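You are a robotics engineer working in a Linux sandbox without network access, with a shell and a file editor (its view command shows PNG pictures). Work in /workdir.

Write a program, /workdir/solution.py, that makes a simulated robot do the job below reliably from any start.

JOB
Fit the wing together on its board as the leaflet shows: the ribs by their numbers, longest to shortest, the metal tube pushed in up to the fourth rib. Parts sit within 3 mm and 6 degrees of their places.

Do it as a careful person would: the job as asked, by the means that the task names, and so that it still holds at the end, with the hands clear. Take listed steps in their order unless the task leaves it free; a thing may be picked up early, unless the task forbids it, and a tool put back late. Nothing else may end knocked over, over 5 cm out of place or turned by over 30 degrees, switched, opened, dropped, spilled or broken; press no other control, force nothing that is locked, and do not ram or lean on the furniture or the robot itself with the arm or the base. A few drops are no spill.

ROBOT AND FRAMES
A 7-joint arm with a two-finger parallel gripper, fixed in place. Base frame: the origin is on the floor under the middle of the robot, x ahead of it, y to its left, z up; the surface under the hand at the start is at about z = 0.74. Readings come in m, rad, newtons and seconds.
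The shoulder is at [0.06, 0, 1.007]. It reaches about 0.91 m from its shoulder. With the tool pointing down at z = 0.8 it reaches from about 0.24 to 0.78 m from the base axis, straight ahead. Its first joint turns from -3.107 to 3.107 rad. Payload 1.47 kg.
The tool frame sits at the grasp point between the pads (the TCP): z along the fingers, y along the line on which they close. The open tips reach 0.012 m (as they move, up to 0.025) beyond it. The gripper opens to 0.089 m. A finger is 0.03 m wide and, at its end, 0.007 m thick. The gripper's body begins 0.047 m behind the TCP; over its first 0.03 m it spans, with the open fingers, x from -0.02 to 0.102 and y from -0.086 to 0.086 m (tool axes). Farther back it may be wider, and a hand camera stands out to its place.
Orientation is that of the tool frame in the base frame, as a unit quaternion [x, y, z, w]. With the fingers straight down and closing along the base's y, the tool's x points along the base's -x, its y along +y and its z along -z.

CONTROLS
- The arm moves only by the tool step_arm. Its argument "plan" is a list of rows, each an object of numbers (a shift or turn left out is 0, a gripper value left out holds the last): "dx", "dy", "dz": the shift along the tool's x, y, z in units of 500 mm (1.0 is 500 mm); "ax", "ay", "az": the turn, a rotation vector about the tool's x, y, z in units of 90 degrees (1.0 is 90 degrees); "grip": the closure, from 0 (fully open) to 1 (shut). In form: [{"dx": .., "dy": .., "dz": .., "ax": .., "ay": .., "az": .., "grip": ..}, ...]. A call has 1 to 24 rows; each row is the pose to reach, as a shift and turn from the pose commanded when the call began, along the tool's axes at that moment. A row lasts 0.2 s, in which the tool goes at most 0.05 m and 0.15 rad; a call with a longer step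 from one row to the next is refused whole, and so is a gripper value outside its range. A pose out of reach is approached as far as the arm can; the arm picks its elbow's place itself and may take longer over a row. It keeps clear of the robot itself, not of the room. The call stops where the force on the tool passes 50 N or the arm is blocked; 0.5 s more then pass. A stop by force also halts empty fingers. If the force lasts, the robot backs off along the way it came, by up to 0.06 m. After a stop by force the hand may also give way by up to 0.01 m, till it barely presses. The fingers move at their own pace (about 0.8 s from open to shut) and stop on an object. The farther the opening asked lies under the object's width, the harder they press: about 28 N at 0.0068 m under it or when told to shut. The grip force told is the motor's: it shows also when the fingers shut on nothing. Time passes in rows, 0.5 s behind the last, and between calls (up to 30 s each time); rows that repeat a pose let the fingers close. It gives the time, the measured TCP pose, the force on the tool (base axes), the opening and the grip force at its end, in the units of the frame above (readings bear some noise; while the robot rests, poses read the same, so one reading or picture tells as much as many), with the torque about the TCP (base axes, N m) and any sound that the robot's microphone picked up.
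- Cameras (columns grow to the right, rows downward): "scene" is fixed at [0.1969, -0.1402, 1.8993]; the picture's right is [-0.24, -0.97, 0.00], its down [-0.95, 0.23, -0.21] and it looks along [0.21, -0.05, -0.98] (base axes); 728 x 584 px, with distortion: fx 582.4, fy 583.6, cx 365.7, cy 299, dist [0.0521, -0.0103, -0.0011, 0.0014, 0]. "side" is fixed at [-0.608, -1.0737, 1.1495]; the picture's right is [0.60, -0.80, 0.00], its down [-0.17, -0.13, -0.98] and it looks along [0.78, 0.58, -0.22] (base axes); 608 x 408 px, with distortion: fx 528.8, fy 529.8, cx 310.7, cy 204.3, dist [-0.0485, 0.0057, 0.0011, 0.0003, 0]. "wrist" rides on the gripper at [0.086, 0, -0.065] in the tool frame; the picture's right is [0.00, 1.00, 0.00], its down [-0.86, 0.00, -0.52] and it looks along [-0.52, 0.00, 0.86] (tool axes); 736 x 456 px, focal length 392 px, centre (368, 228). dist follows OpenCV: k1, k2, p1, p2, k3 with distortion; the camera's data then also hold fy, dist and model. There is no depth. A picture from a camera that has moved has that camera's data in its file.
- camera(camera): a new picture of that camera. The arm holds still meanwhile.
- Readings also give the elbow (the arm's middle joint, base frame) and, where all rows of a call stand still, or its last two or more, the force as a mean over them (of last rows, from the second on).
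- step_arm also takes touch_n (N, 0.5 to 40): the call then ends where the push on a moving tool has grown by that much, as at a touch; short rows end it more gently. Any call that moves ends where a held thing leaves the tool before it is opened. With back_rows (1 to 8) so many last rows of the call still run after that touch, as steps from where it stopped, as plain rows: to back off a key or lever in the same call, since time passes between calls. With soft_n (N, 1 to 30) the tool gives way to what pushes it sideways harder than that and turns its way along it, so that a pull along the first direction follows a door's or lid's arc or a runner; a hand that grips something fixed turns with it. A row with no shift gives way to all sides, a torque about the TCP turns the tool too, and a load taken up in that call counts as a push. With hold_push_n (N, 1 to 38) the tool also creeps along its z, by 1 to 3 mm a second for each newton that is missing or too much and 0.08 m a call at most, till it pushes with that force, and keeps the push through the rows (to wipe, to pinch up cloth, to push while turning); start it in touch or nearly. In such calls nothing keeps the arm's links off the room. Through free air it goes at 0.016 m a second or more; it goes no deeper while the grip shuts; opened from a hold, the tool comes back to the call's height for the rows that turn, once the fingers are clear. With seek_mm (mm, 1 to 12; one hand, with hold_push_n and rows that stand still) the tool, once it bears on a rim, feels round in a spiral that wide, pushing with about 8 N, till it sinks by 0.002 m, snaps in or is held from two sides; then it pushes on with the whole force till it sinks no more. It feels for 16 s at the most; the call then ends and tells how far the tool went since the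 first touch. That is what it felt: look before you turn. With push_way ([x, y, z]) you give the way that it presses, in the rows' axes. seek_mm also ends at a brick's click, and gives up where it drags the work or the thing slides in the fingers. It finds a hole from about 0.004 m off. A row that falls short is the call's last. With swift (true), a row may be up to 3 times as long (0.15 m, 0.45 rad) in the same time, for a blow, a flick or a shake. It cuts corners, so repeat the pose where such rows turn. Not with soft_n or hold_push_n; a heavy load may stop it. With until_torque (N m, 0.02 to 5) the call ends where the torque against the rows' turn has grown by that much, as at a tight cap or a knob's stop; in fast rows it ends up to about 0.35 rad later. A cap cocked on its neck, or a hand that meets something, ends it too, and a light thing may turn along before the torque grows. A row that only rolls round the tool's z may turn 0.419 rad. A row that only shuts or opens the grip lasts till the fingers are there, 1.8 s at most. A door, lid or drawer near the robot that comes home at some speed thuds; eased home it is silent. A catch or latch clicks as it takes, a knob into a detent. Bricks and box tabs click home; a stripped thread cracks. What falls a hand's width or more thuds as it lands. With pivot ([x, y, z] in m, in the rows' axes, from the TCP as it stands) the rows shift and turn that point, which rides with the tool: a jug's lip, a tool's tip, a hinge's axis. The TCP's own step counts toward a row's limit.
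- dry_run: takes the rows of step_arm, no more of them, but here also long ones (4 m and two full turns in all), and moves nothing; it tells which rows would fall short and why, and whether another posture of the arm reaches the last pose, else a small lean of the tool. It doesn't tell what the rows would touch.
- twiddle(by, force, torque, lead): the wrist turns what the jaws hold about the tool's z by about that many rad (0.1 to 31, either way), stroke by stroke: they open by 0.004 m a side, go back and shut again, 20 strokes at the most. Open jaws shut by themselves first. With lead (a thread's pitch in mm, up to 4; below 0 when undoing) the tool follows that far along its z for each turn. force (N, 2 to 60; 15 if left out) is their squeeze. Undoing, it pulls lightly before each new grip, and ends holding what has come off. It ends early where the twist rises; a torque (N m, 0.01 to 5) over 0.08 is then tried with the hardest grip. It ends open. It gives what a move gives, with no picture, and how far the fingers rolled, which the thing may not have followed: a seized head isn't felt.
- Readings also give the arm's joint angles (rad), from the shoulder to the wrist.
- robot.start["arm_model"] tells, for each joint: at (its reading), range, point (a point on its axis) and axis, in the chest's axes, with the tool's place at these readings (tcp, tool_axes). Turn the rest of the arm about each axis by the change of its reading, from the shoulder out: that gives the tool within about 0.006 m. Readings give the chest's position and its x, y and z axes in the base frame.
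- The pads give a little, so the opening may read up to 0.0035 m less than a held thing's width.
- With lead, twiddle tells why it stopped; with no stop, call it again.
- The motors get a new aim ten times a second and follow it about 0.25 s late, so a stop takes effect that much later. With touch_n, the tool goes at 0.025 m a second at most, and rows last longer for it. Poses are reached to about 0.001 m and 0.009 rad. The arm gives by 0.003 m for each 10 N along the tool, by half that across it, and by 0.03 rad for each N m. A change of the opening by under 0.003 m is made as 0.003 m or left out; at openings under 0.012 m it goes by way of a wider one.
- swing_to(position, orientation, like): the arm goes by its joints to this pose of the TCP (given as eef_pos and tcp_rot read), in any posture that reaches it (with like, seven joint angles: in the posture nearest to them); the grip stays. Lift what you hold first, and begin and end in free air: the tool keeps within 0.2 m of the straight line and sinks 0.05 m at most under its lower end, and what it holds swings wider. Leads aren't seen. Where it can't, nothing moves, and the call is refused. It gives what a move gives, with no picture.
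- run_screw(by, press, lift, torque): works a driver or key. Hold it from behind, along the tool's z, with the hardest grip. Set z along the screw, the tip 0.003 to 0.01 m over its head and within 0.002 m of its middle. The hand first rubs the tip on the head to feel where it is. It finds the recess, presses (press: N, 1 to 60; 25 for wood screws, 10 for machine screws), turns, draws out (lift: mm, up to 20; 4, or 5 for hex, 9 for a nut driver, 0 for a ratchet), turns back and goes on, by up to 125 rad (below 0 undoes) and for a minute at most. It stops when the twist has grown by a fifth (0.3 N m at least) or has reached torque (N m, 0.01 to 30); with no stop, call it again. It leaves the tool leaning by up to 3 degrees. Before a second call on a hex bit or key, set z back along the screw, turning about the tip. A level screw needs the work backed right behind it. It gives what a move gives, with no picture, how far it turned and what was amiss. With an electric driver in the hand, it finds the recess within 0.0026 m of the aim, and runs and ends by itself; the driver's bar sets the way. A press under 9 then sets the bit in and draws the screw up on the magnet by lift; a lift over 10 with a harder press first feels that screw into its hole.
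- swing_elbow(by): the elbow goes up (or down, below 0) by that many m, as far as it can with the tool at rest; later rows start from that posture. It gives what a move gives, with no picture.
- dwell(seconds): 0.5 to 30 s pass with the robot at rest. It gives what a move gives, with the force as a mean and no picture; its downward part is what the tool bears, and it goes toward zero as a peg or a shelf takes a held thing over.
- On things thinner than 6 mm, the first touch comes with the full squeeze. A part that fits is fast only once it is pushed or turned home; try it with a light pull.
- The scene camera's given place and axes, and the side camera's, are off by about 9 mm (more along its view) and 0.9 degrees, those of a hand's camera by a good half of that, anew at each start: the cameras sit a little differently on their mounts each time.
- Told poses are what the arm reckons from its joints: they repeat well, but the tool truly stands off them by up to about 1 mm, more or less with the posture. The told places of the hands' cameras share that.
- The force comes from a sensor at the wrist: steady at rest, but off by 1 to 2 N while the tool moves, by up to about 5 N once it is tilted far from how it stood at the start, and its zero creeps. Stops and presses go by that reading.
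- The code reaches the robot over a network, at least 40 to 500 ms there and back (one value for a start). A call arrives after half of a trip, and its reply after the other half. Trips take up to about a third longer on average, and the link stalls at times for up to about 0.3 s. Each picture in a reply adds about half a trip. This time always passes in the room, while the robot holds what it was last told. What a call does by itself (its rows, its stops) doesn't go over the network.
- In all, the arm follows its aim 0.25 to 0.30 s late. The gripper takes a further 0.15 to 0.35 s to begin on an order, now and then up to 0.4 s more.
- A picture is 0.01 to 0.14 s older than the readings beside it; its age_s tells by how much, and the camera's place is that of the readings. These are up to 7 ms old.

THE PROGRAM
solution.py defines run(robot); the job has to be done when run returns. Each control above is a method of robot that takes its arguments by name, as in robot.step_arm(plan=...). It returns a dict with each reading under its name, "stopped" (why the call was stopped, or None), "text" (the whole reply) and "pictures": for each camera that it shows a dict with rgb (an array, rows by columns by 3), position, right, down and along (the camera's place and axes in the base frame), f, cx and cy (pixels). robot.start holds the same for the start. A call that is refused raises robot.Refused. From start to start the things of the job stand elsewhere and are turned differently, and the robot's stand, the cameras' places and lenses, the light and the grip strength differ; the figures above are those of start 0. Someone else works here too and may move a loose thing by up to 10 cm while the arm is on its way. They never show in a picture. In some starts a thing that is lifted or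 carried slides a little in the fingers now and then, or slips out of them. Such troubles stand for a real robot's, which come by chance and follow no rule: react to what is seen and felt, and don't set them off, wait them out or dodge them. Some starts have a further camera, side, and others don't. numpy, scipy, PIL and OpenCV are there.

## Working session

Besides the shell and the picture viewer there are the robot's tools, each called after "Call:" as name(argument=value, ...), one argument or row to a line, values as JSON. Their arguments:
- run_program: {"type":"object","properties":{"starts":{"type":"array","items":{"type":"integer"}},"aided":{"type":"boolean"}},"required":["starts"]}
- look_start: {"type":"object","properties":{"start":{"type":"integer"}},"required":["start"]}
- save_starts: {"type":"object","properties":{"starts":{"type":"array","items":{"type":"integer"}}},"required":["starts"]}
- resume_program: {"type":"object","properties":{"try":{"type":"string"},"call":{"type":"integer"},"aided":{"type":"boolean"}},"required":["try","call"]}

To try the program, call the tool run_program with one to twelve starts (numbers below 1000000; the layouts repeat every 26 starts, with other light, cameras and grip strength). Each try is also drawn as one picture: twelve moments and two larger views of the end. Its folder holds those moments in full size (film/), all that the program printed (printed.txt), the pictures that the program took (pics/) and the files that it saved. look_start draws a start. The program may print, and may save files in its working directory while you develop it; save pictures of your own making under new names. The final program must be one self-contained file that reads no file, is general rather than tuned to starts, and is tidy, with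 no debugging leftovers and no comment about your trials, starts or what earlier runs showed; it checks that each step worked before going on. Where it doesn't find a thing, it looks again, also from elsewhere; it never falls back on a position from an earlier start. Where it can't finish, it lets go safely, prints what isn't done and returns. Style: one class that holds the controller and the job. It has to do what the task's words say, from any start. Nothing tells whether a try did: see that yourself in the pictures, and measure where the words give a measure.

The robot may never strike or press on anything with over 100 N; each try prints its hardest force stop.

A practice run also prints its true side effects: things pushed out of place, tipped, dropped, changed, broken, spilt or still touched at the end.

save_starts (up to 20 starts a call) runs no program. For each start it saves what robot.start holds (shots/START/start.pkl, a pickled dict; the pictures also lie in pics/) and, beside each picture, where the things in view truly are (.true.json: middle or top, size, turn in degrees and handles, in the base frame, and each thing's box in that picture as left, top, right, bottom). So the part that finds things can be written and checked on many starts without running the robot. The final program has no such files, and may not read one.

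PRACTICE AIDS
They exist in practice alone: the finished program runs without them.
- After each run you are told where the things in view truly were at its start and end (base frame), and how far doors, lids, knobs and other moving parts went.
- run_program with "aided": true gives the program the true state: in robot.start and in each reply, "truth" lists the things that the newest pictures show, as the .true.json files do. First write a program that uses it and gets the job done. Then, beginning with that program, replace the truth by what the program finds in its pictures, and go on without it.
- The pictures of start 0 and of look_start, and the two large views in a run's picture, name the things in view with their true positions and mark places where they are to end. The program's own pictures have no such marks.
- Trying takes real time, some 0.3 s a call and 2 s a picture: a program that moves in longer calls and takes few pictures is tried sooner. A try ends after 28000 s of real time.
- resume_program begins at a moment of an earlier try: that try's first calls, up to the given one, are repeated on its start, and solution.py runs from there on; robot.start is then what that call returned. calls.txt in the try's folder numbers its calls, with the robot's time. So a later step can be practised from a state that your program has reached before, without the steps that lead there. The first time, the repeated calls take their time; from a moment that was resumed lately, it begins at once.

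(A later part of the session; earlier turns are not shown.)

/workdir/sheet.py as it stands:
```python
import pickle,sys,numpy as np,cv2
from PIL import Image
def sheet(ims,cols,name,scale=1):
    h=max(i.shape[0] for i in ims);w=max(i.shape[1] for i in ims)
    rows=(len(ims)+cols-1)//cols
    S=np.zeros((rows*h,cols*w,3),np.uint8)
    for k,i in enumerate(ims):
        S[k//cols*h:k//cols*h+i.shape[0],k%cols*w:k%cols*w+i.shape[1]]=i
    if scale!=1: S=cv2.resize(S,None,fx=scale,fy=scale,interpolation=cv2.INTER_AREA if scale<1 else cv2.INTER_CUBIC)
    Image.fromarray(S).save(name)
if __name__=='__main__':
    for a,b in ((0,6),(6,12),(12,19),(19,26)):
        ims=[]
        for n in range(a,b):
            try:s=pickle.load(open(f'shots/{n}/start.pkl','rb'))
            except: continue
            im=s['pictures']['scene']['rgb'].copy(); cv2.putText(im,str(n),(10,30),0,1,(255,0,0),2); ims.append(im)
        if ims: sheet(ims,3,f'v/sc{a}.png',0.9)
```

View /workdir/v/a.png

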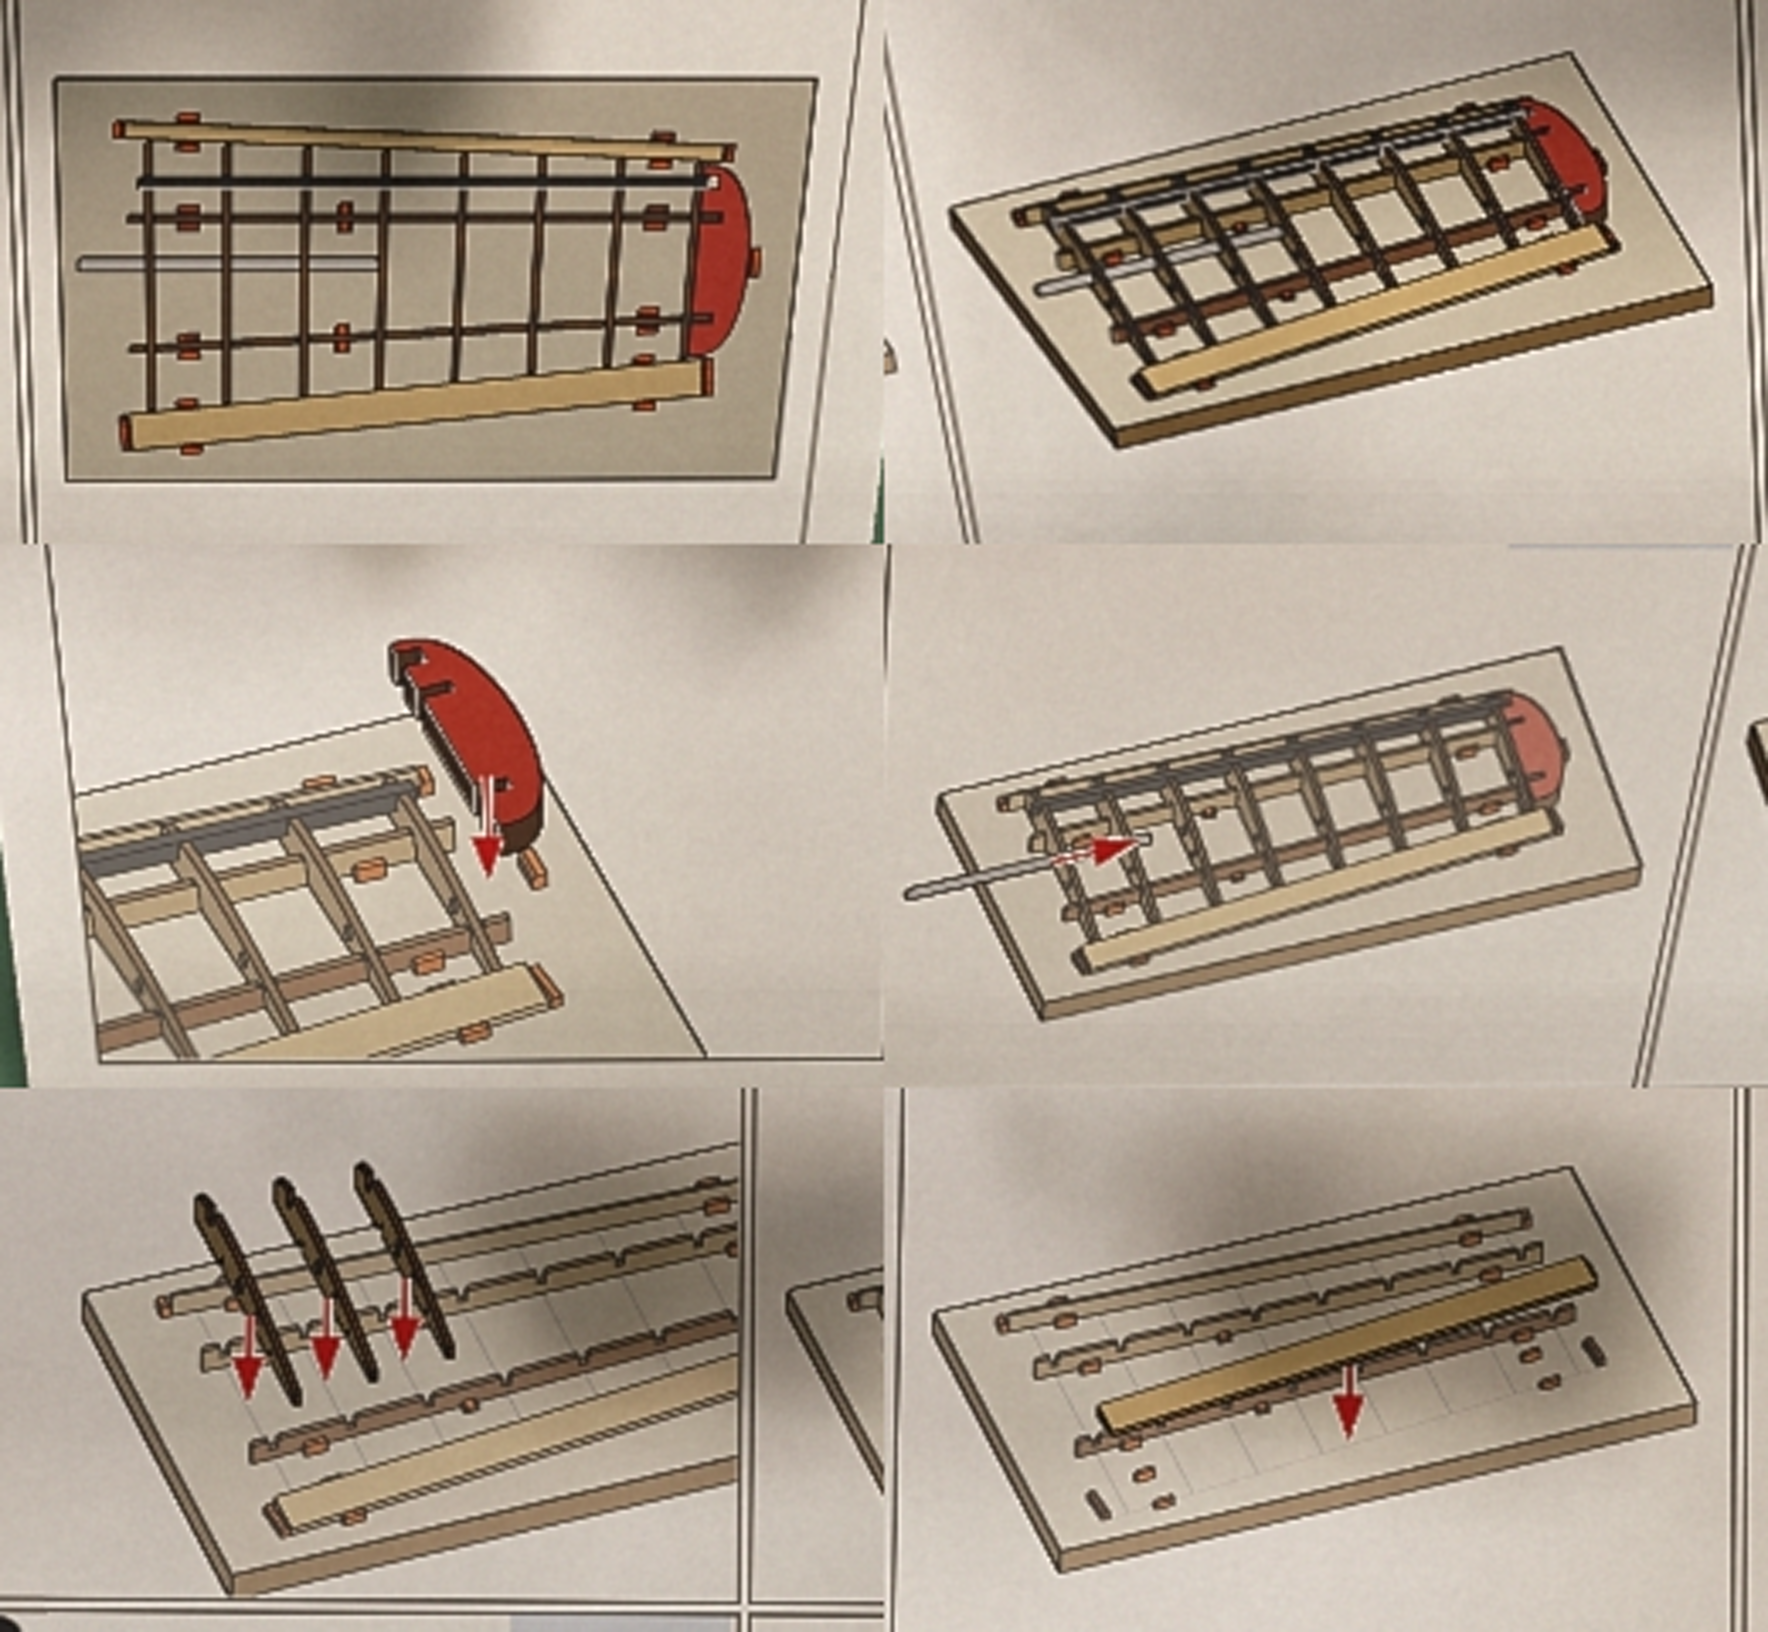

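View /workdir/v/b.png

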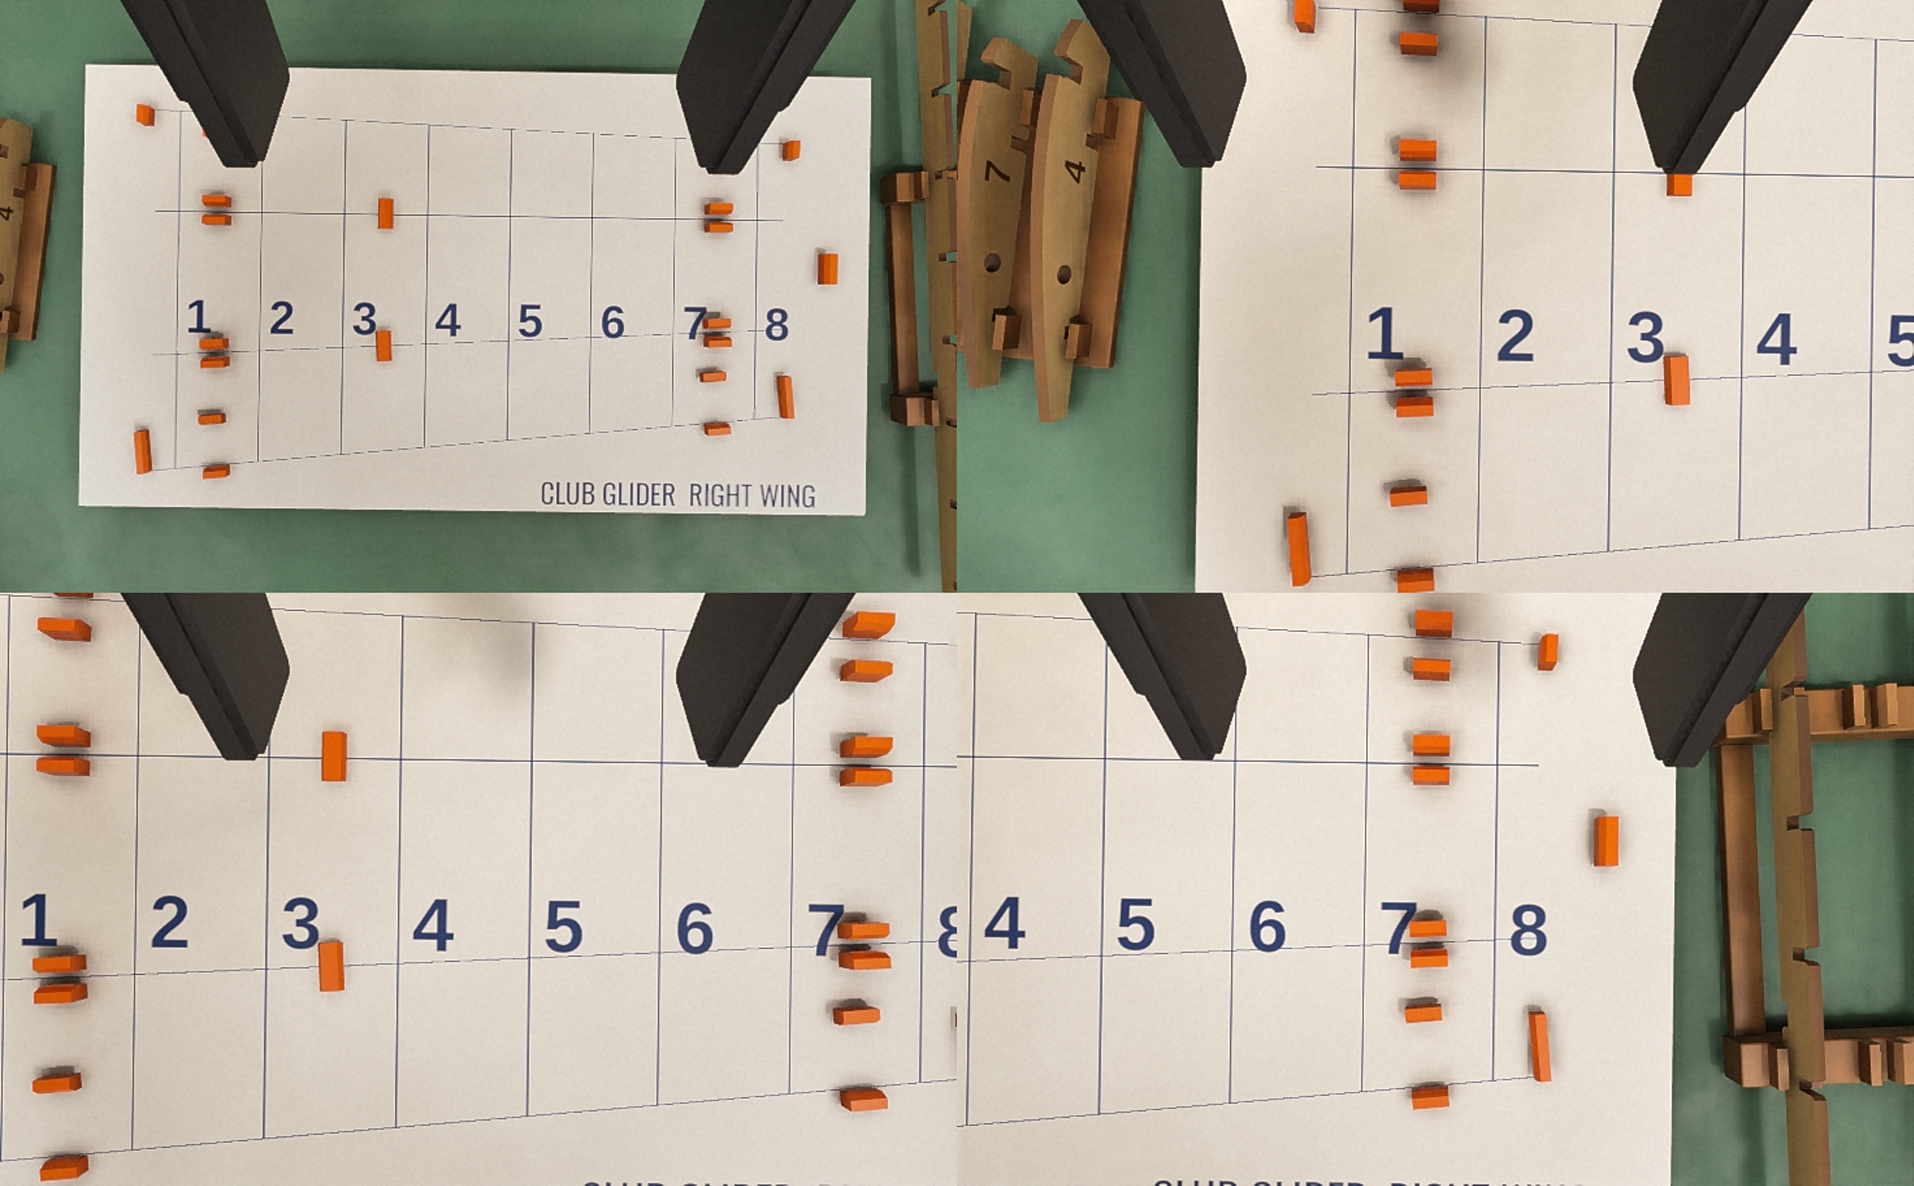

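```bash
cd /workdir; python3 - <<'E'
import pickle,cv2,numpy as np
from sheet import sheet
s=pickle.load(open('shots/25/start.pkl','rb'))
ims=[]
for k,v in s['pictures'].items():
    a=v['rgb'].astype(np.float32);print(k,a.mean((0,1)),a.std((0,1)),a.max())
    a=cv2.GaussianBlur(a,(0,0),2);ims.append(np.clip((a-a.min())/(a.max()-a.min())*255,0,255).astype(np.uint8))
sheet(ims,3,'v/a.png',0.6)
for n in (0,1,2,25):
    s=pickle.load(open(f'shots/{n}/start.pkl','rb'));print(s['arm_model']['range'],s['joint angles'],s['arm_model']['at'])
r=pickle.load(open('runs/004_start0/top3.pkl','rb'));print(r['truth'][:3] if isinstance(r['truth'],list) else r['truth']);print({a:b for a,b in r['pictures']['wrist'].items() if a!='rgb'})
E
```

```text
scene [5.876564 6.038412 6.580503] [1.2210461 1.2265697 1.2293725] 12.0
wrist [6.572908  6.4354115 6.3575783] [2.1374543 2.1359096 2.1365547] 17.0
side [7.5015764 7.8087873 8.010195 ] [1.0914147 1.1028947 1.105515 ] 13.0
[[-3.05433, 3.05433], [-2.02458, 2.05949], [-3.05433, 3.05433], [-0.05236, 3.15905], [-3.05433, 3.05433], [-1.65806, 3.10669], [-3.05433, 3.05433]] [-1.637, -0.88, 1.112, 2.122, 0.763, 1.527, 2.374] [-1.63625, -0.88017, 1.11125, 2.12302, 0.76341, 1.52786, 2.37347]
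[[-3.05433, 3.05433], [-2.02458, 2.05949], [-3.05433, 3.05433], [-0.05236, 3.15905], [-3.05433, 3.05433], [-1.65806, 3.10669], [-3.05433, 3.05433]] [-0.616, -0.215, -0.094, 1.953, -0.021, 1.401, 2.438] [-0.6154, -0.2145, -0.09407, 1.9525, -0.02112, 1.40115, 2.4384]
[[-3.05433, 3.05433], [-2.02458, 2.05949], [-3.05433, 3.05433], [-0.05236, 3.15905], [-3.05433, 3.05433], [-1.65806, 3.10669], [-3.05433, 3.05433]] [1.754, -0.147, 0.019, 2.126, 0.003, 1.162, -1.368] [1.75423, -0.14696, 0.0199, 2.12651, 0.00297, 1.16187, -1.36904]
[[-3.05433, 3.05433], [-2.02458, 2.05949], [-3.05433, 3.05433], [-0.05236, 3.15905], [-3.05433, 3.05433], [-1.65806, 3.10669], [-3.05433, 3.05433]] [1.403, -0.915, -0.796, 2.182, -0.607, 1.674, -2.367] [1.40359, -0.9149, -0.79657, 2.18253, -0.60685, 1.67412, -2.36719]
[{'name': 'main spar', 'centre': [0.425, -0.402, 0.759], 'size': [0.334, 0.004, 0.014], 'yaw': 3.0, 'tilt': 0, 'foot_top_z': [0.752, 0.766]}, {'name': 'rear spar', 'centre': [0.482, -0.715, 0.746], 'size': [0.334, 0.004, 0.012], 'yaw': -17.0, 'tilt': 0, 'foot_top_z': [0.74, 0.752]}, {'name': 'leading edge', 'centre': [0.43, -0.496, 0.759], 'size': [0.334, 0.009, 0.014], 'yaw': 3.0, 'tilt': 0, 'foot_top_z': [0.752, 0.766]}]
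{'position': array([ 0.4259, -0.2783,  0.9306]), 'right': array([-9.e-04,  1.e+00, -5.e-04]), 'down': array([1.e+00, 9.e-04, 5.e-04]), 'along': array([ 5.e-04, -5.e-04, -1.e+00]), 'f': 392.3, 'cx': 368.0, 'cy': 228.0, 'age_s': 0.039}
```

View /workdir/v/a.png

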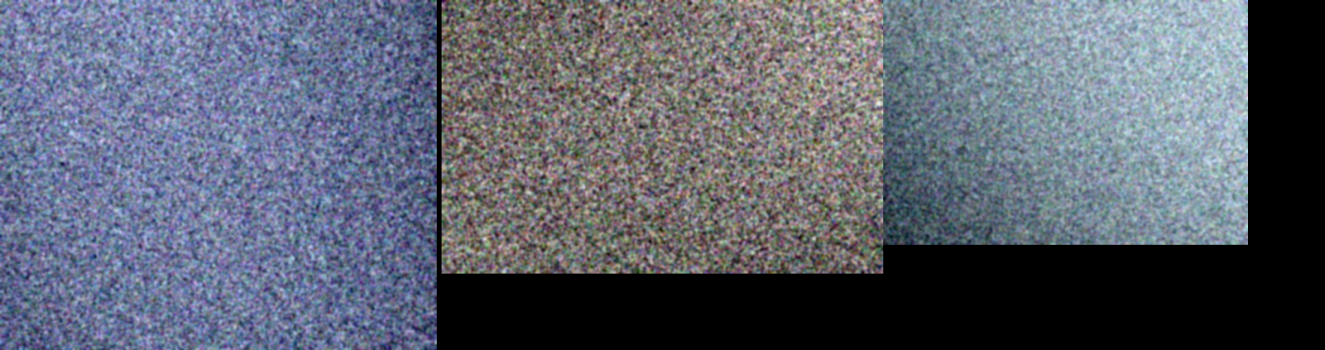

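Call:
save_starts(
  starts=[25,51,77,26,27,28,29,30,31,32,33,34,35,36,37,38,39,40,41,42],
)

```text
shots/25: start.pkl, pics/000_scene.true.json, pics/000_wrist.true.json, pics/000_side.true.json
shots/51: start.pkl, pics/000_scene.true.json, pics/000_wrist.true.json, pics/000_side.true.json
shots/77: start.pkl, pics/000_scene.true.json, pics/000_wrist.true.json, pics/000_side.true.json
shots/26: start.pkl, pics/000_scene.true.json, pics/000_wrist.true.json, pics/000_side.true.json
shots/27: start.pkl, pics/000_scene.true.json, pics/000_wrist.true.json, pics/000_side.true.json
shots/28: start.pkl, pics/000_scene.true.json, pics/000_wrist.true.json, pics/000_side.true.json
shots/29: start.pkl, pics/000_scene.true.json, pics/000_wrist.true.json, pics/000_side.true.json
shots/30: start.pkl, pics/000_scene.true.json, pics/000_wrist.true.json, pics/000_side.true.json
shots/31: start.pkl, pics/000_scene.true.json, pics/000_wrist.true.json, pics/000_side.true.json
shots/32: start.pkl, pics/000_scene.true.json, pics/000_wrist.true.json, pics/000_side.true.json
shots/33: start.pkl, pics/000_scene.true.json, pics/000_wrist.true.json, pics/000_side.true.json
shots/34: start.pkl, pics/000_scene.true.json, pics/000_wrist.true.json, pics/000_side.true.json
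shots/35: start.pkl, pics/000_scene.true.json, pics/000_wrist.true.json, pics/000_side.true.json
shots/36: start.pkl, pics/000_scene.true.json, pics/000_wrist.true.json, pics/000_side.true.json
shots/37: start.pkl, pics/000_scene.true.json, pics/000_wrist.true.json, pics/000_side.true.json
shots/38: start.pkl, pics/000_scene.true.json, pics/000_wrist.true.json, pics/000_side.true.json
shots/39: start.pkl, pics/000_scene.true.json, pics/000_wrist.true.json, pics/000_side.true.json
shots/40: start.pkl, pics/000_scene.true.json, pics/000_wrist.true.json, pics/000_side.true.json
shots/41: start.pkl, pics/000_scene.true.json, pics/000_wrist.true.json, pics/000_side.true.json
shots/42: start.pkl, pics/000_scene.true.json, pics/000_wrist.true.json, pics/000_side.true.json
```

```bash
cd /workdir; python3 - <<'E'
import pickle,json,numpy as np
for n in [25,51,77,0,26,1,27,28,29,30,31,32,33,34,35,36,37,38,39,40,41,42]:
    s=pickle.load(open(f'shots/{n}/start.pkl','rb'))
    T=json.load(open(f'shots/{n}/pics/000_scene.true.json'))['things']
    print(n,s['eef_pos'],{k:(round(v['rgb'].mean()),round(v['f'],1)) for k,v in s['pictures'].items()},[(t['centre'],t['yaw']) for t in T if t['name'] in('main spar',)])
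E
```

```text
25 [0.3864, 0.0419, 1.0668] {'scene': (6, 610.4), 'wrist': (6, 392.3), 'side': (8, 528.8)} [([0.664, 0.123, 0.759], 64.0)]
51 [0.0918, 0.4644, 1.0393] {'scene': (137, 600.1), 'wrist': (112, 392.3), 'side': (132, 528.8)} [([0.664, 0.123, 0.759], 64.0)]
77 [0.1001, 0.3773, 1.0128] {'scene': (139, 673.5), 'wrist': (107, 392.3), 'side': (130, 528.8)} [([0.664, 0.123, 0.759], 64.0)]
0 [0.4606, -0.0461, 1.0061] {'scene': (171, 582.4), 'wrist': (142, 392.3), 'side': (140, 528.8)} [([0.425, -0.402, 0.759], 3.0)]
26 [0.4039, -0.2261, 1.0841] {'scene': (135, 599.3), 'wrist': (132, 392.3), 'side': (122, 435.8)} [([0.426, -0.401, 0.759], 3.0)]
1 [0.3723, -0.2753, 1.0768] {'scene': (120, 753.9), 'wrist': (127, 392.3), 'side': (124, 503.5)} [([0.515, -0.296, 0.759], 1.0)]
27 [0.2857, 0.3077, 1.0144] {'scene': (116, 784.2), 'wrist': (106, 392.3), 'side': (98, 528.8)} [([0.515, -0.296, 0.759], 1.0)]
28 [0.3918, 0.2455, 1.0689] {'scene': (150, 601.2), 'wrist': (142, 392.3), 'side': (170, 439.8)} [([0.63, 0.248, 0.759], 46.0)]
29 [0.1416, 0.4265, 1.0744] {'scene': (154, 577.5), 'wrist': (134, 392.3), 'side': (143, 504.3)} [([0.596, 0.234, 0.759], 50.0)]
30 [0.2479, 0.3775, 1.025] {'scene': (156, 784.2), 'wrist': (148, 392.3), 'side': (158, 410.4)} [([0.661, 0.213, 0.759], 48.0)]
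31 [0.3811, 0.262, 1.0739] {'scene': (140, 581.5), 'wrist': (133, 392.3), 'side': (152, 488.3)} [([0.686, 0.154, 0.759], 48.0)]
32 [0.382, 0.3729, 1.0596] {'scene': (147, 515.4), 'wrist': (137, 392.3), 'side': (149, 528.8)} [([0.5, -0.25, 0.759], -2.0)]
33 [0.4513, 0.1951, 1.0575] {'scene': (113, 775.2), 'wrist': (79, 392.3), 'side': (124, 485.1)} [([0.641, 0.242, 0.747], 43.0)]
34 [0.4317, 0.1724, 1.0084] {'scene': (128, 601.1), 'wrist': (146, 392.3), 'side': (116, 527.4)} [([0.604, 0.241, 0.755], -132.0)]
35 [0.1554, 0.4341, 1.0401] {'scene': (138, 767.1), 'wrist': (122, 392.3), 'side': (142, 481.4)} [([0.545, 0.237, 0.759], 46.0)]
36 [0.3661, -0.2012, 1.0768] {'scene': (152, 465.7), 'wrist': (145, 392.3), 'side': (151, 528.8)} [([0.437, -0.406, 0.759], 0.0)]
37 [0.4163, -0.2017, 1.0524] {'scene': (136, 784.2), 'wrist': (128, 392.3), 'side': (142, 456.3)} [([0.421, -0.297, 0.759], -1.0)]
38 [0.4485, 0.2901, 1.0304] {'scene': (136, 598.2), 'wrist': (124, 392.3), 'side': (133, 528.8)} [([0.485, -0.355, 0.759], -1.0)]
39 [0.4191, 0.3312, 1.0256] {'scene': (116, 784.2), 'wrist': (125, 392.3), 'side': (106, 486.9)} [([0.727, 0.171, 0.759], 34.0)]
40 [0.426, 0.3231, 1.0107] {'scene': (5, 502.6), 'wrist': (6, 392.3), 'side': (7, 510.0)} [([0.517, -0.195, 0.759], 1.0)]
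41 [0.4317, 0.3141, 1.0491] {'scene': (123, 660.8), 'wrist': (136, 392.3), 'side': (154, 466.0)} [([0.521, -0.407, 0.759], -23.0)]
42 [0.4505, 0.2876, 1.0044] {'scene': (121, 597.5), 'wrist': (111, 392.3), 'side': (104, 482.4)} [([0.606, 0.095, 0.759], 46.0)]
```

```bash
cd /workdir; cat > base.py <<'E'
import numpy as np, pickle
from scipy.spatial.transform import Rotation as Rot
CAM=np.array([0.086,0,-0.065]); AL=np.array([-0.5166,0,0.8563])
def down(yaw,pitch=0.0,roll=0.0):
    R=Rot.from_euler('z',yaw).as_matrix()@np.diag([-1.,1,-1])
    return R@Rot.from_euler('YX',[pitch,roll]).as_matrix()
class B:
    def __init__(s,robot):
        s.r=robot; s.last=robot.start; s.sync(); s.n=0; s.log=[]
    def sync(s):
        s.p=np.array(s.last['eef_pos']); s.R=Rot.from_quat(s.last['tcp_rot']).as_matrix()
    def home(s,p,yaw,pitch=0):
        az=np.arctan2(p[1],p[0]-0.06); j7=(az-yaw)%(2*np.pi)-np.pi
        s.last=s.r.swing_to(position=list(p),orientation=list(Rot.from_matrix(down(yaw,pitch)).as_quat()),like=[az,-0.2,0,2.0,0,1.3,j7])
        print(s.last['text']); s.sync()
    def go(s,p,R=None,grip=None,v=0.045,hold=1,**kw):
        p=np.array(p,float); R=s.R if R is None else R
        while True:
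            d=s.R.T@(p-s.p); w=Rot.from_matrix(s.R.T@R).as_rotvec()
            n=max(1,int(np.ceil(max(np.linalg.norm(d)/v,np.linalg.norm(w)/0.14))))
            m=min(n,24-hold); rows=[]
            for i in list(range(1,m+1))+[m]*hold:
                a=d*i/n/0.5;b=w*i/n/(np.pi/2)
                row=dict(dx=a[0],dy=a[1],dz=a[2],ax=b[0],ay=b[1],az=b[2])
                if grip is not None: row['grip']=grip
                rows.append({k:float(x) for k,x in row.items()})
            s.last=s.r.step_arm(plan=rows,**kw)
            if s.last['stopped']:
                print('STOP',s.last['text']); s.sync(); return False
            s.p=s.p+s.R@d*m/n; s.R=s.R@Rot.from_rotvec(w*m/n).as_matrix()
            e=np.array(s.last['eef_pos'])-s.p; er=(Rot.from_quat(s.last['tcp_rot'])*Rot.from_matrix(s.R).inv()).as_rotvec()
            print('err',(e*1000).round(1),(er*1000).round(1),s.last['joint angles'],s.last['ft_force'],s.last['opening'],s.last['time_s'])
            if np.linalg.norm(e)>0.006: print('SHORT',s.last['text']); s.sync(); return False
            if m==n: return True
    def snap(s,name,cam='wrist'):
        r=s.r.camera(camera=cam); r['last']=s.last; pickle.dump(r,open(f'{name}.pkl','wb')); return r
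    def look(s,name,tgt,dist,yaw,pitch=0,roll=0):
        R=down(np.radians(yaw),np.radians(pitch),np.radians(roll)); c=np.array(tgt)-R@AL*dist; p=c-R@CAM
        low=(p+R@np.array([0,0,0.026]))[2]
        if low<0.785: print('too low',name,low); return
        s.go(p,R); return s.snap(name)
E
cat base.py > solution.py; cat >> solution.py <<'E'
def run(robot):
    b=B(robot)
    if robot.start['pictures']['wrist']['rgb'].mean()<20:
        for i in range(4):
            print(i,[robot.camera(camera=c)['pictures'][c]['rgb'].mean() for c in ('wrist','scene')], robot.dwell(seconds=2+8*i)['time_s'])
        b.home([0.3,0.2,1.0],np.pi)
        print([robot.camera(camera=c)['pictures'][c]['rgb'].mean() for c in ('wrist','scene')])
        return
    b.home([0.425,-0.05,0.95],np.pi)
    c=np.array([0.425,-0.05,0.758])
    b.look('b0',c,0.30,180,25)
    b.look('b1',c,0.30,180,0)
    b.look('b2',c+[0,0.1,0],0.19,180,25)
    b.look('b3',c+[0,-0.1,0],0.19,180,25)
    b.look('b4',c+[0,-0.1,0],0.19,110,0)
    b.look('b5',c+[0,0.1,0],0.19,90,0)
    b.look('b6',c,0.33,90,15)
    b.look('b7',c,0.30,180,10)
    b.look('b8',c+[0,0.1,0],0.19,270,0)
    b.look('b9',c+[0,-0.1,0],0.19,270,0)
    b.look('b10',c,0.33,270,15)
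    b.go([0.42,-0.3,0.9],down(np.pi))
    c=np.array([0.42,-0.385,0.76])
    b.look('s0',c,0.33,180,25)
    b.look('s1',c,0.27,270,25)
    b.look('s2',[0.42-0.08,-0.3,0.76],0.17,270,-15)
    b.look('s3',[0.42+0.08,-0.3,0.76],0.17,270,-15)
    b.look('s4',[0.42+0.08,-0.4,0.76],0.17,270,-15)
    b.look('s5',[0.42-0.08,-0.4,0.76],0.17,270,-15)
    b.look('s6',[0.42+0.167,-0.34,0.76],0.17,180,-15)
    b.look('s7',[0.42+0.167,-0.42,0.76],0.17,180,-15)
    b.look('s8',[0.42+0.06,-0.42,0.76],0.17,180,-10)
    b.look('s9',[0.42+0.06,-0.34,0.76],0.17,180,-10)
    b.go([0.42,-0.1,0.95],down(np.pi))
    b.go([0.45,0.2,0.95],down(np.pi))
    b.look('r0',[0.482,0.305,0.76],0.22,173,25)
    b.look('r1',[0.482,0.305,0.76],0.19,173,0)
    b.look('t0',[0.343,0.327,0.756],0.17,173,25)
    b.look('t1',[0.343,0.327,0.756],0.16,173,-10)
    b.look('t2',[0.343,0.327,0.756],0.16,263,-10)
    b.look('r2',[0.49,0.39,0.76],0.17,263,-15)
    b.look('r3',[0.482,0.305,0.76],0.17,263,0)
    b.go([0.45,0.2,0.9],down(np.pi))
    b.look('r4',[0.475,0.22,0.76],0.17,83,-15)
    b.look('t3',[0.343,0.327,0.756],0.16,83,-10)
    b.go([0.33,0.15,0.85],down(np.pi))
    for g in (0.5,0.8,1.0):
        b.go(b.p,grip=g,hold=5); b.snap(f'g{g}')
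    b.go([0.33,0.15,0.775]); b.go([0.33,0.15,0.755],touch_n=3.0); print(robot.dwell(seconds=0.5)['text'])
    b.go([0.33,0.15,0.85]); b.go([0.425,-0.08,0.85]); b.go([0.425,-0.08,0.795]); b.go([0.425,-0.08,0.775],touch_n=3.0); print(robot.dwell(seconds=0.5)['text'])
    b.go([0.425,-0.08,0.85])
E
```

```text
(no output)
```

Call:
run_program(
  starts=[11,25],
  aided=true,
)

```text
start 11: the program ran to its end; ended at 107 s after 81 calls; force stops 1, the hardest at 50 N; side effects: none; picture: runs/006_start11/film.png
truly, at the start (base frame, m): main spar middle [0.421, -0.297, 0.759], turned -1.0 degrees; rear spar middle [0.421, -0.329, 0.758], turned -1.0 degrees; leading edge middle [0.419, -0.392, 0.759], turned -1.0 degrees; trailing edge middle [0.418, -0.432, 0.756], turned -1.0 degrees; carbon spar middle [0.419, -0.36, 0.756], turned -1.0 degrees; joiner tube middle [0.418, -0.473, 0.756], turned -1.0 degrees; plywood rib middle [0.487, 0.345, 0.757], turned -97.0 degrees; plywood rib middle [0.477, 0.267, 0.757], turned -97.0 degrees; plywood rib middle [0.494, 0.396, 0.756], turned -97.0 degrees; plywood rib middle [0.471, 0.216, 0.756], turned -97.0 degrees; plywood rib middle [0.484, 0.319, 0.756], turned -97.0 degrees; plywood rib middle [0.491, 0.371, 0.755], turned -97.0 degrees; plywood rib middle [0.474, 0.242, 0.755], turned -97.0 degrees; plywood rib middle [0.481, 0.293, 0.754], turned -97.0 degrees; wing tip block middle [0.343, 0.327, 0.748], turned -8.0 degrees; building board middle [0.425, -0.05, 0.753], turned -90.0 degrees
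truly, at the end (base frame, m): main spar middle [0.421, -0.297, 0.759], turned -1.0 degrees; rear spar middle [0.421, -0.329, 0.758], turned -1.0 degrees; leading edge middle [0.419, -0.392, 0.759], turned -1.0 degrees; trailing edge middle [0.418, -0.432, 0.756], turned -1.0 degrees; carbon spar middle [0.419, -0.36, 0.756], turned -1.0 degrees; joiner tube middle [0.418, -0.473, 0.756], turned -1.0 degrees; plywood rib middle [0.487, 0.345, 0.757], turned -97.0 degrees; plywood rib middle [0.477, 0.267, 0.757], turned -97.0 degrees; plywood rib middle [0.494, 0.396, 0.756], turned -97.0 degrees; plywood rib middle [0.471, 0.216, 0.756], turned -97.0 degrees; plywood rib middle [0.484, 0.319, 0.756], turned -97.0 degrees; plywood rib middle [0.491, 0.371, 0.755], turned -97.0 degrees; plywood rib middle [0.474, 0.242, 0.755], turned -97.0 degrees; plywood rib middle [0.481, 0.293, 0.754], turned -97.0 degrees; wing tip block middle [0.343, 0.327, 0.748], turned -8.0 degrees; building board middle [0.425, -0.05, 0.753], turned -90.0 degrees
2]
tcp_rot: [1.0, -0.003, -0.003, 0.005]
ft_force: [-0.5, 0.0, 2.1]
moment: [-0.02, 0.03, -0.02]
opening: 0.0
grasp_force: 22.9
joint angles: [0.332, -0.129, 0.185, 2.808, 0.038, 0.473, 0.487]
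elbow: [0.069, 0.014, 1.304]
joints allow a turn about the tool's z of: [2.618, -3.665]
chest position: [0.0, -0.0, 1.0068]
chest axes: [[1.0, 0.0, 0.0], [0.0, 1.0, 0.0], [0.0, 0.0, 1.0]]
stops so far: 1, the hardest at 50 N
stopped in row 1: the force on the tool changed by as much as was asked; the commanded pose now lies on the row's line, as far along as the tool got
time_s: 96.6
eef_pos: [0.3315, 0.1498, 0.7843]
tcp_rot: [1.0, -0.003, -0.003, 0.005]
ft_force: [0.0, 0.1, 0.6]
mean force: [-0.04, 0.05, 0.86]
moment: [-0.03, 0.03, -0.01]
opening: 0.0
grasp_force: 23.2
joint angles: [0.332, -0.129, 0.185, 2.806, 0.038, 0.473, 0.485]
elbow: [0.07, 0.014, 1.3041]
chest position: [0.0, -0.0, 1.0068]
chest axes: [[1.0, 0.0, 0.0], [0.0, 1.0, 0.0], [0.0, 0.0, 1.0]]
stops so far: 1, the hardest at 50 N
err [0.1 0.  0.2] [ 0. -0.  0.] [0.349, -0.356, 0.171, 2.758, 0.079, 0.745, 0.456] [0.2, 0.0, 0.0] 0.0 97.9
err [0.1 1.6 0.7] [ 0.  2. -0.] [0.035, -0.133, -0.243, 2.55, -0.066, 0.724, -0.15] [0.2, 0.2, 0.2] 0.0 100.7
err [0.  0.8 0. ] [ 0.  2. -0.] [0.038, 0.023, -0.246, 2.592, -0.012, 0.532, -0.194] [0.0, 0.3, 0.0] 0.0 102.9
STOP time_s: 104.4
eef_pos: [0.425, -0.0794, 0.7844]
tcp_rot: [1.0, -0.003, -0.004, 0.005]
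ft_force: [-0.4, 0.2, 1.1]
moment: [-0.02, 0.02, -0.01]
opening: 0.0
grasp_force: 22.0
joint angles: [0.037, 0.056, -0.244, 2.594, 0.003, 0.497, -0.206]
elbow: [0.128, -0.0101, 1.297]
joints allow a turn about the tool's z of: [3.316, -2.793]
chest position: [0.0, -0.0, 1.0068]
chest axes: [[1.0, 0.0, 0.0], [0.0, 1.0, 0.0], [0.0, 0.0, 1.0]]
stops so far: 1, the hardest at 50 N
stopped in row 1: the force on the tool changed by as much as was asked; the commanded pose now lies on the row's line, as far along as the tool got
time_s: 105.5
eef_pos: [0.4252, -0.0794, 0.7844]
tcp_rot: [1.0, -0.003, -0.004, 0.005]
ft_force: [-0.1, 0.3, 0.7]
mean force: [-0.24, 0.26, 0.6]
moment: [-0.02, 0.01, -0.01]
opening: 0.0
grasp_force: 22.6
joint angles: [0.037, 0.056, -0.244, 2.594, 0.003, 0.497, -0.206]
elbow: [0.128, -0.0101, 1.297]
chest position: [0.0, -0.0, 1.0068]
chest axes: [[1.0, 0.0, 0.0], [0.0, 1.0, 0.0], [0.0, 0.0, 1.0]]
stops so far: 1, the hardest at 50 N
err [0.  0.  0.1] [-0. -2.  0.] [0.031, -0.129, -0.244, 2.55, -0.065, 0.723, -0.157] [0.0, 0.2, 0.0] 0.0 106.7

start 25: the program ran to its end; ended at 63 s after 15 calls; force stops 0; side effects: none; picture: runs/006_start25/film.png
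truly, at the start (base frame, m): main spar middle [0.664, 0.123, 0.759], turned 64.0 degrees; rear spar middle [0.693, 0.109, 0.758], turned 64.0 degrees; leading edge middle [0.749, 0.08, 0.759], turned 64.0 degrees; trailing edge middle [0.785, 0.063, 0.756], turned 64.0 degrees; carbon spar middle [0.72, 0.094, 0.756], turned 64.0 degrees; joiner tube middle [0.821, 0.045, 0.756], turned 64.0 degrees; plywood rib middle [0.222, 0.642, 0.757], turned -58.0 degrees; plywood rib middle [0.264, 0.577, 0.757], turned -58.0 degrees; plywood rib middle [0.195, 0.686, 0.756], turned -58.0 degrees; plywood rib middle [0.292, 0.533, 0.756], turned -58.0 degrees; plywood rib middle [0.236, 0.62, 0.756], turned -58.0 degrees; plywood rib middle [0.208, 0.664, 0.755], turned -58.0 degrees; plywood rib middle [0.278, 0.555, 0.755], turned -58.0 degrees; plywood rib middle [0.25, 0.599, 0.754], turned -58.0 degrees; wing tip block middle [0.129, 0.474, 0.748], turned -34.0 degrees; building board middle [0.442, 0.301, 0.753], turned -45.0 degrees
truly, at the end (base frame, m): main spar middle [0.664, 0.123, 0.759], turned 64.0 degrees; rear spar middle [0.693, 0.109, 0.758], turned 64.0 degrees; leading edge middle [0.749, 0.08, 0.759], turned 64.0 degrees; trailing edge middle [0.785, 0.063, 0.756], turned 64.0 degrees; carbon spar middle [0.72, 0.094, 0.756], turned 64.0 degrees; joiner tube middle [0.821, 0.045, 0.756], turned 64.0 degrees; plywood rib middle [0.222, 0.642, 0.757], turned -58.0 degrees; plywood rib middle [0.264, 0.577, 0.757], turned -58.0 degrees; plywood rib middle [0.195, 0.686, 0.756], turned -58.0 degrees; plywood rib middle [0.292, 0.533, 0.756], turned -58.0 degrees; plywood rib middle [0.236, 0.62, 0.756], turned -58.0 degrees; plywood rib middle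 [0.208, 0.664, 0.755], turned -58.0 degrees; plywood rib middle [0.278, 0.555, 0.755], turned -58.0 degrees; plywood rib middle [0.25, 0.599, 0.754], turned -58.0 degrees; wing tip block middle [0.129, 0.474, 0.748], turned -34.0 degrees; building board middle [0.442, 0.301, 0.753], turned -45.0 degrees
0 [np.float64(4.898935092486651), np.float64(6.162766100908224)] 2.8
1 [np.float64(5.292825729405035), np.float64(6.164410218776657)] 13.6
2 [np.float64(6.481584112001017), np.float64(6.164246355813137)] 32.3
3 [np.float64(5.869235475464023), np.float64(6.171337937176978)] 59.1
time_s: 63.2
eef_pos: [0.2997, 0.2001, 0.9998]
tcp_rot: [1.0, 0.0, 0.002, 0.002]
ft_force: [-0.1, 0.0, 0.4]
moment: [-0.01, 0.0, 0.01]
opening: 0.0889
grasp_force: 0.2
joint angles: [0.452, -0.579, 0.202, 2.461, 0.112, 1.253, 0.586]
elbow: [-0.05, -0.0421, 1.2803]
chest position: [-0.0001, -0.0001, 1.0069]
chest axes: [[1.0, 0.0, 0.0], [0.0, 1.0, 0.0], [0.0, 0.0, 1.0]]
[np.float64(4.514298086702263), np.float64(6.168988189322094)]
```

```bash
cd /workdir; head -c 5500 runs/006_start11/printed.txt | grep -v '^chest\|^elbow'; python3 - <<'E'
import pickle,cv2,numpy as np
from sheet import sheet
from PIL import Image
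print([np.array(Image.open(f'runs/006_start25/film.png')).mean()])
L=lambda n:pickle.load(open(f'runs/006_start11/{n}.pkl','rb'))['pictures']['wrist']['rgb']
sheet([L(f's{i}') for i in (2,3,4,5)],2,'v/a.png',1.3)
sheet([L(f's{i}') for i in (6,7,8,9)],2,'v/b.png',1.3)
sheet([L(n) for n in ('r0','r2','r3','r4')],2,'v/c.png',1.3)
E
```

```text
time_s: 3.6
eef_pos: [0.4254, -0.0499, 0.9495]
tcp_rot: [1.0, 0.002, 0.001, 0.001]
ft_force: [0.2, -0.2, 0.2]
moment: [0.02, 0.04, 0.0]
opening: 0.0888
grasp_force: 0.0
joint angles: [-0.141, -0.321, 0.005, 2.419, 0.002, 1.042, -0.14]
err [-0.7  0.5  0.7] [ 2.8  5.1 -3.5] [-0.126, -0.733, -0.051, 2.829, 0.066, 0.62, -0.211] [0.1, 0.2, 0.1] 0.0888 5.3
err [-0.6  0.2  0.3] [-2.  2. -6.] [-0.127, -0.091, 0.012, 2.19, -0.002, 1.044, -0.108] [-0.1, 0.1, -0.1] 0.0888 7.1
err [-0.5  0.3  0.3] [-0.7  3.1 -6.3] [-0.012, -0.466, 0.248, 3.032, 0.075, 0.141, 0.166] [0.1, 0.2, 0.2] 0.0888 8.9
err [-1.2 -0.1 -0.3] [ 0.9  5.1 -3.9] [0.047, -0.377, -0.585, 2.909, 0.072, 0.176, -0.607] [0.0, 0.2, -0.2] 0.0888 10.9
err [-1.5 -0.2  0.6] [ 2.3  3.3 -6.4] [-0.318, -0.052, -0.096, 2.449, -0.005, 0.749, 0.82] [0.0, 0.3, 0.0] 0.0888 14.0
err [-0.8  0.8  0.5] [ 1.4 -1.4 -5.7] [-0.108, -0.173, 0.215, 2.574, 0.058, 0.735, 1.637] [-0.1, 0.2, -0.1] 0.0888 16.0
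err [-0.9 -0.3  0.3] [-0.4  0.5 -7.2] [-0.239, -0.37, 0.162, 2.36, -0.222, 1.136, 1.585] [0.1, 0.2, -0.4] 0.0888 17.8
err [-0.1 -0.5  0.3] [ 2.3  0.3 -3.8] [0.089, -0.346, -0.213, 2.454, -0.066, 0.855, -0.077] [-0.1, 0.2, -0.2] 0.0888 21.2
err [-0.6  0.5  0.4] [ 5.7  2.8 -2.8] [0.426, -0.159, -0.26, 2.559, -0.052, 0.742, -1.36] [0.1, 0.0, 0.0] 0.0888 24.6
err [-1.3 -0.1  0.3] [ 5.7  2.8 -5.7] [0.197, -0.106, -0.562, 2.491, -0.077, 0.749, -1.871] [0.0, 0.3, 0.0] 0.0888 26.8
err [-0.6 -0.2  0.1] [-3.8  3.  -1. ] [0.333, -0.38, -0.489, 2.32, 0.087, 1.197, -1.726] [0.1, 0.3, 0.0] 0.0888 28.6
err [-1.9 -0.4  0. ] [-0.  4. -6.] [-0.058, 0.091, -0.649, 2.157, 0.066, 0.915, -0.742] [-0.1, 0.4, 0.3] 0.0888 32.0
err [-2.  -0.5 -0.2] [ 0.9  0.7 -3.9] [-0.185, -0.047, -0.771, 2.105, 0.429, 0.859, -1.206] [0.2, 0.5, 0.1] 0.0888 33.8
err [-2.  -0.  -0.6] [ 1.2  5.1 -3.2] [-0.571, 0.656, -0.583, 1.302, 0.527, 1.689, -2.738] [0.2, 0.3, 0.2] 0.0888 37.2
err [-1.8  0.4  0.2] [ 6.6 -0.2 -1.4] [-0.099, -0.138, -0.646, 2.627, -0.571, 0.517, -1.834] [0.2, 0.5, -0.2] 0.0888 39.2
err [-1.4 -0.1 -0.4] [ 8.   1.2 -1.6] [-0.024, 0.305, -0.49, 2.149, -0.148, 0.607, -1.939] [0.2, 0.5, 0.1] 0.0888 41.2
err [-2.4 -0.1 -0.7] [ 6.6 -0.2 -1.4] [-0.215, 0.466, -0.48, 1.937, 0.007, 0.632, -2.208] [0.2, 0.4, -0.2] 0.0888 43.0
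err [-2.5  0.6 -0.5] [ 5.2  0.8 -4.4] [-0.265, 0.119, -0.632, 2.412, -0.218, 0.445, -2.264] [-0.2, 0.4, -0.2] 0.0888 44.8
err [-2.  -0.4 -0.8] [-0.8  1.1 -6. ] [-0.276, 1.072, -0.539, 0.845, 0.319, 1.531, -0.654] [0.1, 0.6, -0.2] 0.0888 48.2
err [-2.9 45.4 -0.4] [ 5.7 -1.2 -2.8] [-0.478, 1.312, -0.457, 0.333, 0.293, 1.744, -0.63] [0.1, 0.4, -0.1] 0.0888 50.1
SHORT time_s: 50.1
eef_pos: [0.6067, -0.3746, 0.837]
tcp_rot: [0.992, -0.001, -0.13, -0.003]
ft_force: [0.1, 0.4, -0.1]
moment: [-0.06, 0.02, 0.01]
opening: 0.0888
grasp_force: 0.1
joint angles: [-0.478, 1.312, -0.457, 0.333, 0.293, 1.744, -0.63]
out of reach, approached as far as the arm can: row 1 (row 1: the arm is stretched; short by 0.005 m and 0.0 rad)
joints allow a turn about the tool's z of: [3.665, -2.443]
err [0.3 0.3 1.3] [-2.3  3.7 -3.8] [-0.405, 0.738, -0.447, 1.408, 0.185, 1.182, -0.841] [0.2, 0.3, 0.1] 0.0888 52.1
err [-0.2 -1.3 -0.4] [-4.3  1.7 -3.6] [-0.255, 0.565, -0.449, 1.688, 0.143, 1.079, -0.73] [0.1, 0.3, 0.0] 0.0888 54.3
err [ 0.9 -0.2 -1. ] [-4.  4. -4.] [0.051, -0.311, -0.297, 2.398, -0.108, 1.047, -0.176] [0.0, 0.2, 0.1] 0.0888 56.7
err [ 1.3 -0.  -1.8] [-2.  4. -2.] [0.325, -0.077, 0.145, 2.182, 0.012, 1.04, 0.466] [0.0, 0.1, 0.0] 0.0888 59.0
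err [ 1.1 -0.9 -2.3] [-0.6 -2.1 -5. ] [0.445, 0.086, 0.302, 2.299, -0.691, 0.579, 1.419] [0.2, 0.6, 0.1] 0.0888 60.6
err [ 1.2 -0.7 -2.3] [-3.7  4.2  0.1] [0.286, 0.353, 0.347, 1.944, -0.154, 0.876, 0.838] [0.2, 0.3, 0.0] 0.0888 62.4
err [ 1.2 -1.3 -2.4] [-2.5 -3.9  2.8] [0.611, 0.009, 0.429, 2.538, -0.819, 0.571, 1.852] [-0.1, 0.1, -0.1] 0.0888 64.5
err [ 1.2 -0.6 -2.6] [-0.3  6.1 -0.3] [0.41, 0.202, 0.377, 2.239, 0.089, 0.829, 0.841] [-0.1, 0.3, 0.2] 0.0888 66.5
err [ 1.5 -0.2 -2.2] [-1.4  0.5 -2.9] [0.394, 0.255, 0.525, 2.178, -0.272, 0.916, -0.347] [0.1, 0.4, 0.2] 0.0888 69.9
err [ 1.1 -1.6 -3.7] [-2.5  0.6 -4.9] [0.552, 0.787, 0.396, 1.314, -0.433, 1.34, -0.421] [0.0, 0.4, 0.0] 0.0888 71.7
err [ 1.4 -0.6 -2.6] [-4.1  1.7 -2.3] [0.166, 0.38, 0.494, 1.991, -0.244, 0.833, -0.651] [0.2, 0.3, 0.1] 0.0888 73.5
err [ 0.6 -0.5 -1.7] [-2. -4. -4.] [0.131, -0.017, 0.342, 2.271, 0.003, 0.885, 0.473] [0.1, 0.3, 0.2] 0.0888 76.7
err [ 1.1 -1.  -2.1] [-4.2  4.1 -4.4] [0.122, 0.11, 0.258, 2.374, 0.372, 0.571, 1.77] [0.1, 0.1, 0.4] 0.0888 80.1
err [ 0.5 -0.9 -2.7] [-4.   5.6 -3.7] [0.372, 0.028, 0.445, 2.517, 0.202, 0.473, 2.339] [0.3, 0.3, 0.3] 0.0888 82.0
err [ 0.8 -0.6 -1.8] [-6.  8. -6.] [0.354, -0.349, 0.157, 2.761, 0.079, 0.735, 0.45] [0.3, 0.2, 0.1] 0.0888 85.6
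err [ 0.6 -0.4 -1.7] [-8. -0. -6.] [0.354, -0.353, 0.162, 2.766, 0.075, 0.731, 0.456] [0.2, 0.3, 0.2] 0.0449 88.0
err [ 0.6 -0.4 -1.7] [-8. -0. -6.] [0.354, -0.353, 0.162, 2.766, 0.075, 0.731, 0.456] [0.2, 0.2, 0.0] 0.018 90.4
err [ 0.6 -0.4 -1.7] [-8. -0. -6.] [0.354, -0.353, 0.162, 2.766, 0.075, 0.731, 0.456] [0.3, 0.2, 0.1] 0.0 93.1
STOP time_s: 94.5
eef_pos: [0.3314, 0.1497, 0.7842]
tcp_rot: [1.0, -0.003, -0.003, 0.006]
ft_force: [-1.1, -0.7, 3.7]
mo
[np.float64(5.968540625)]
```

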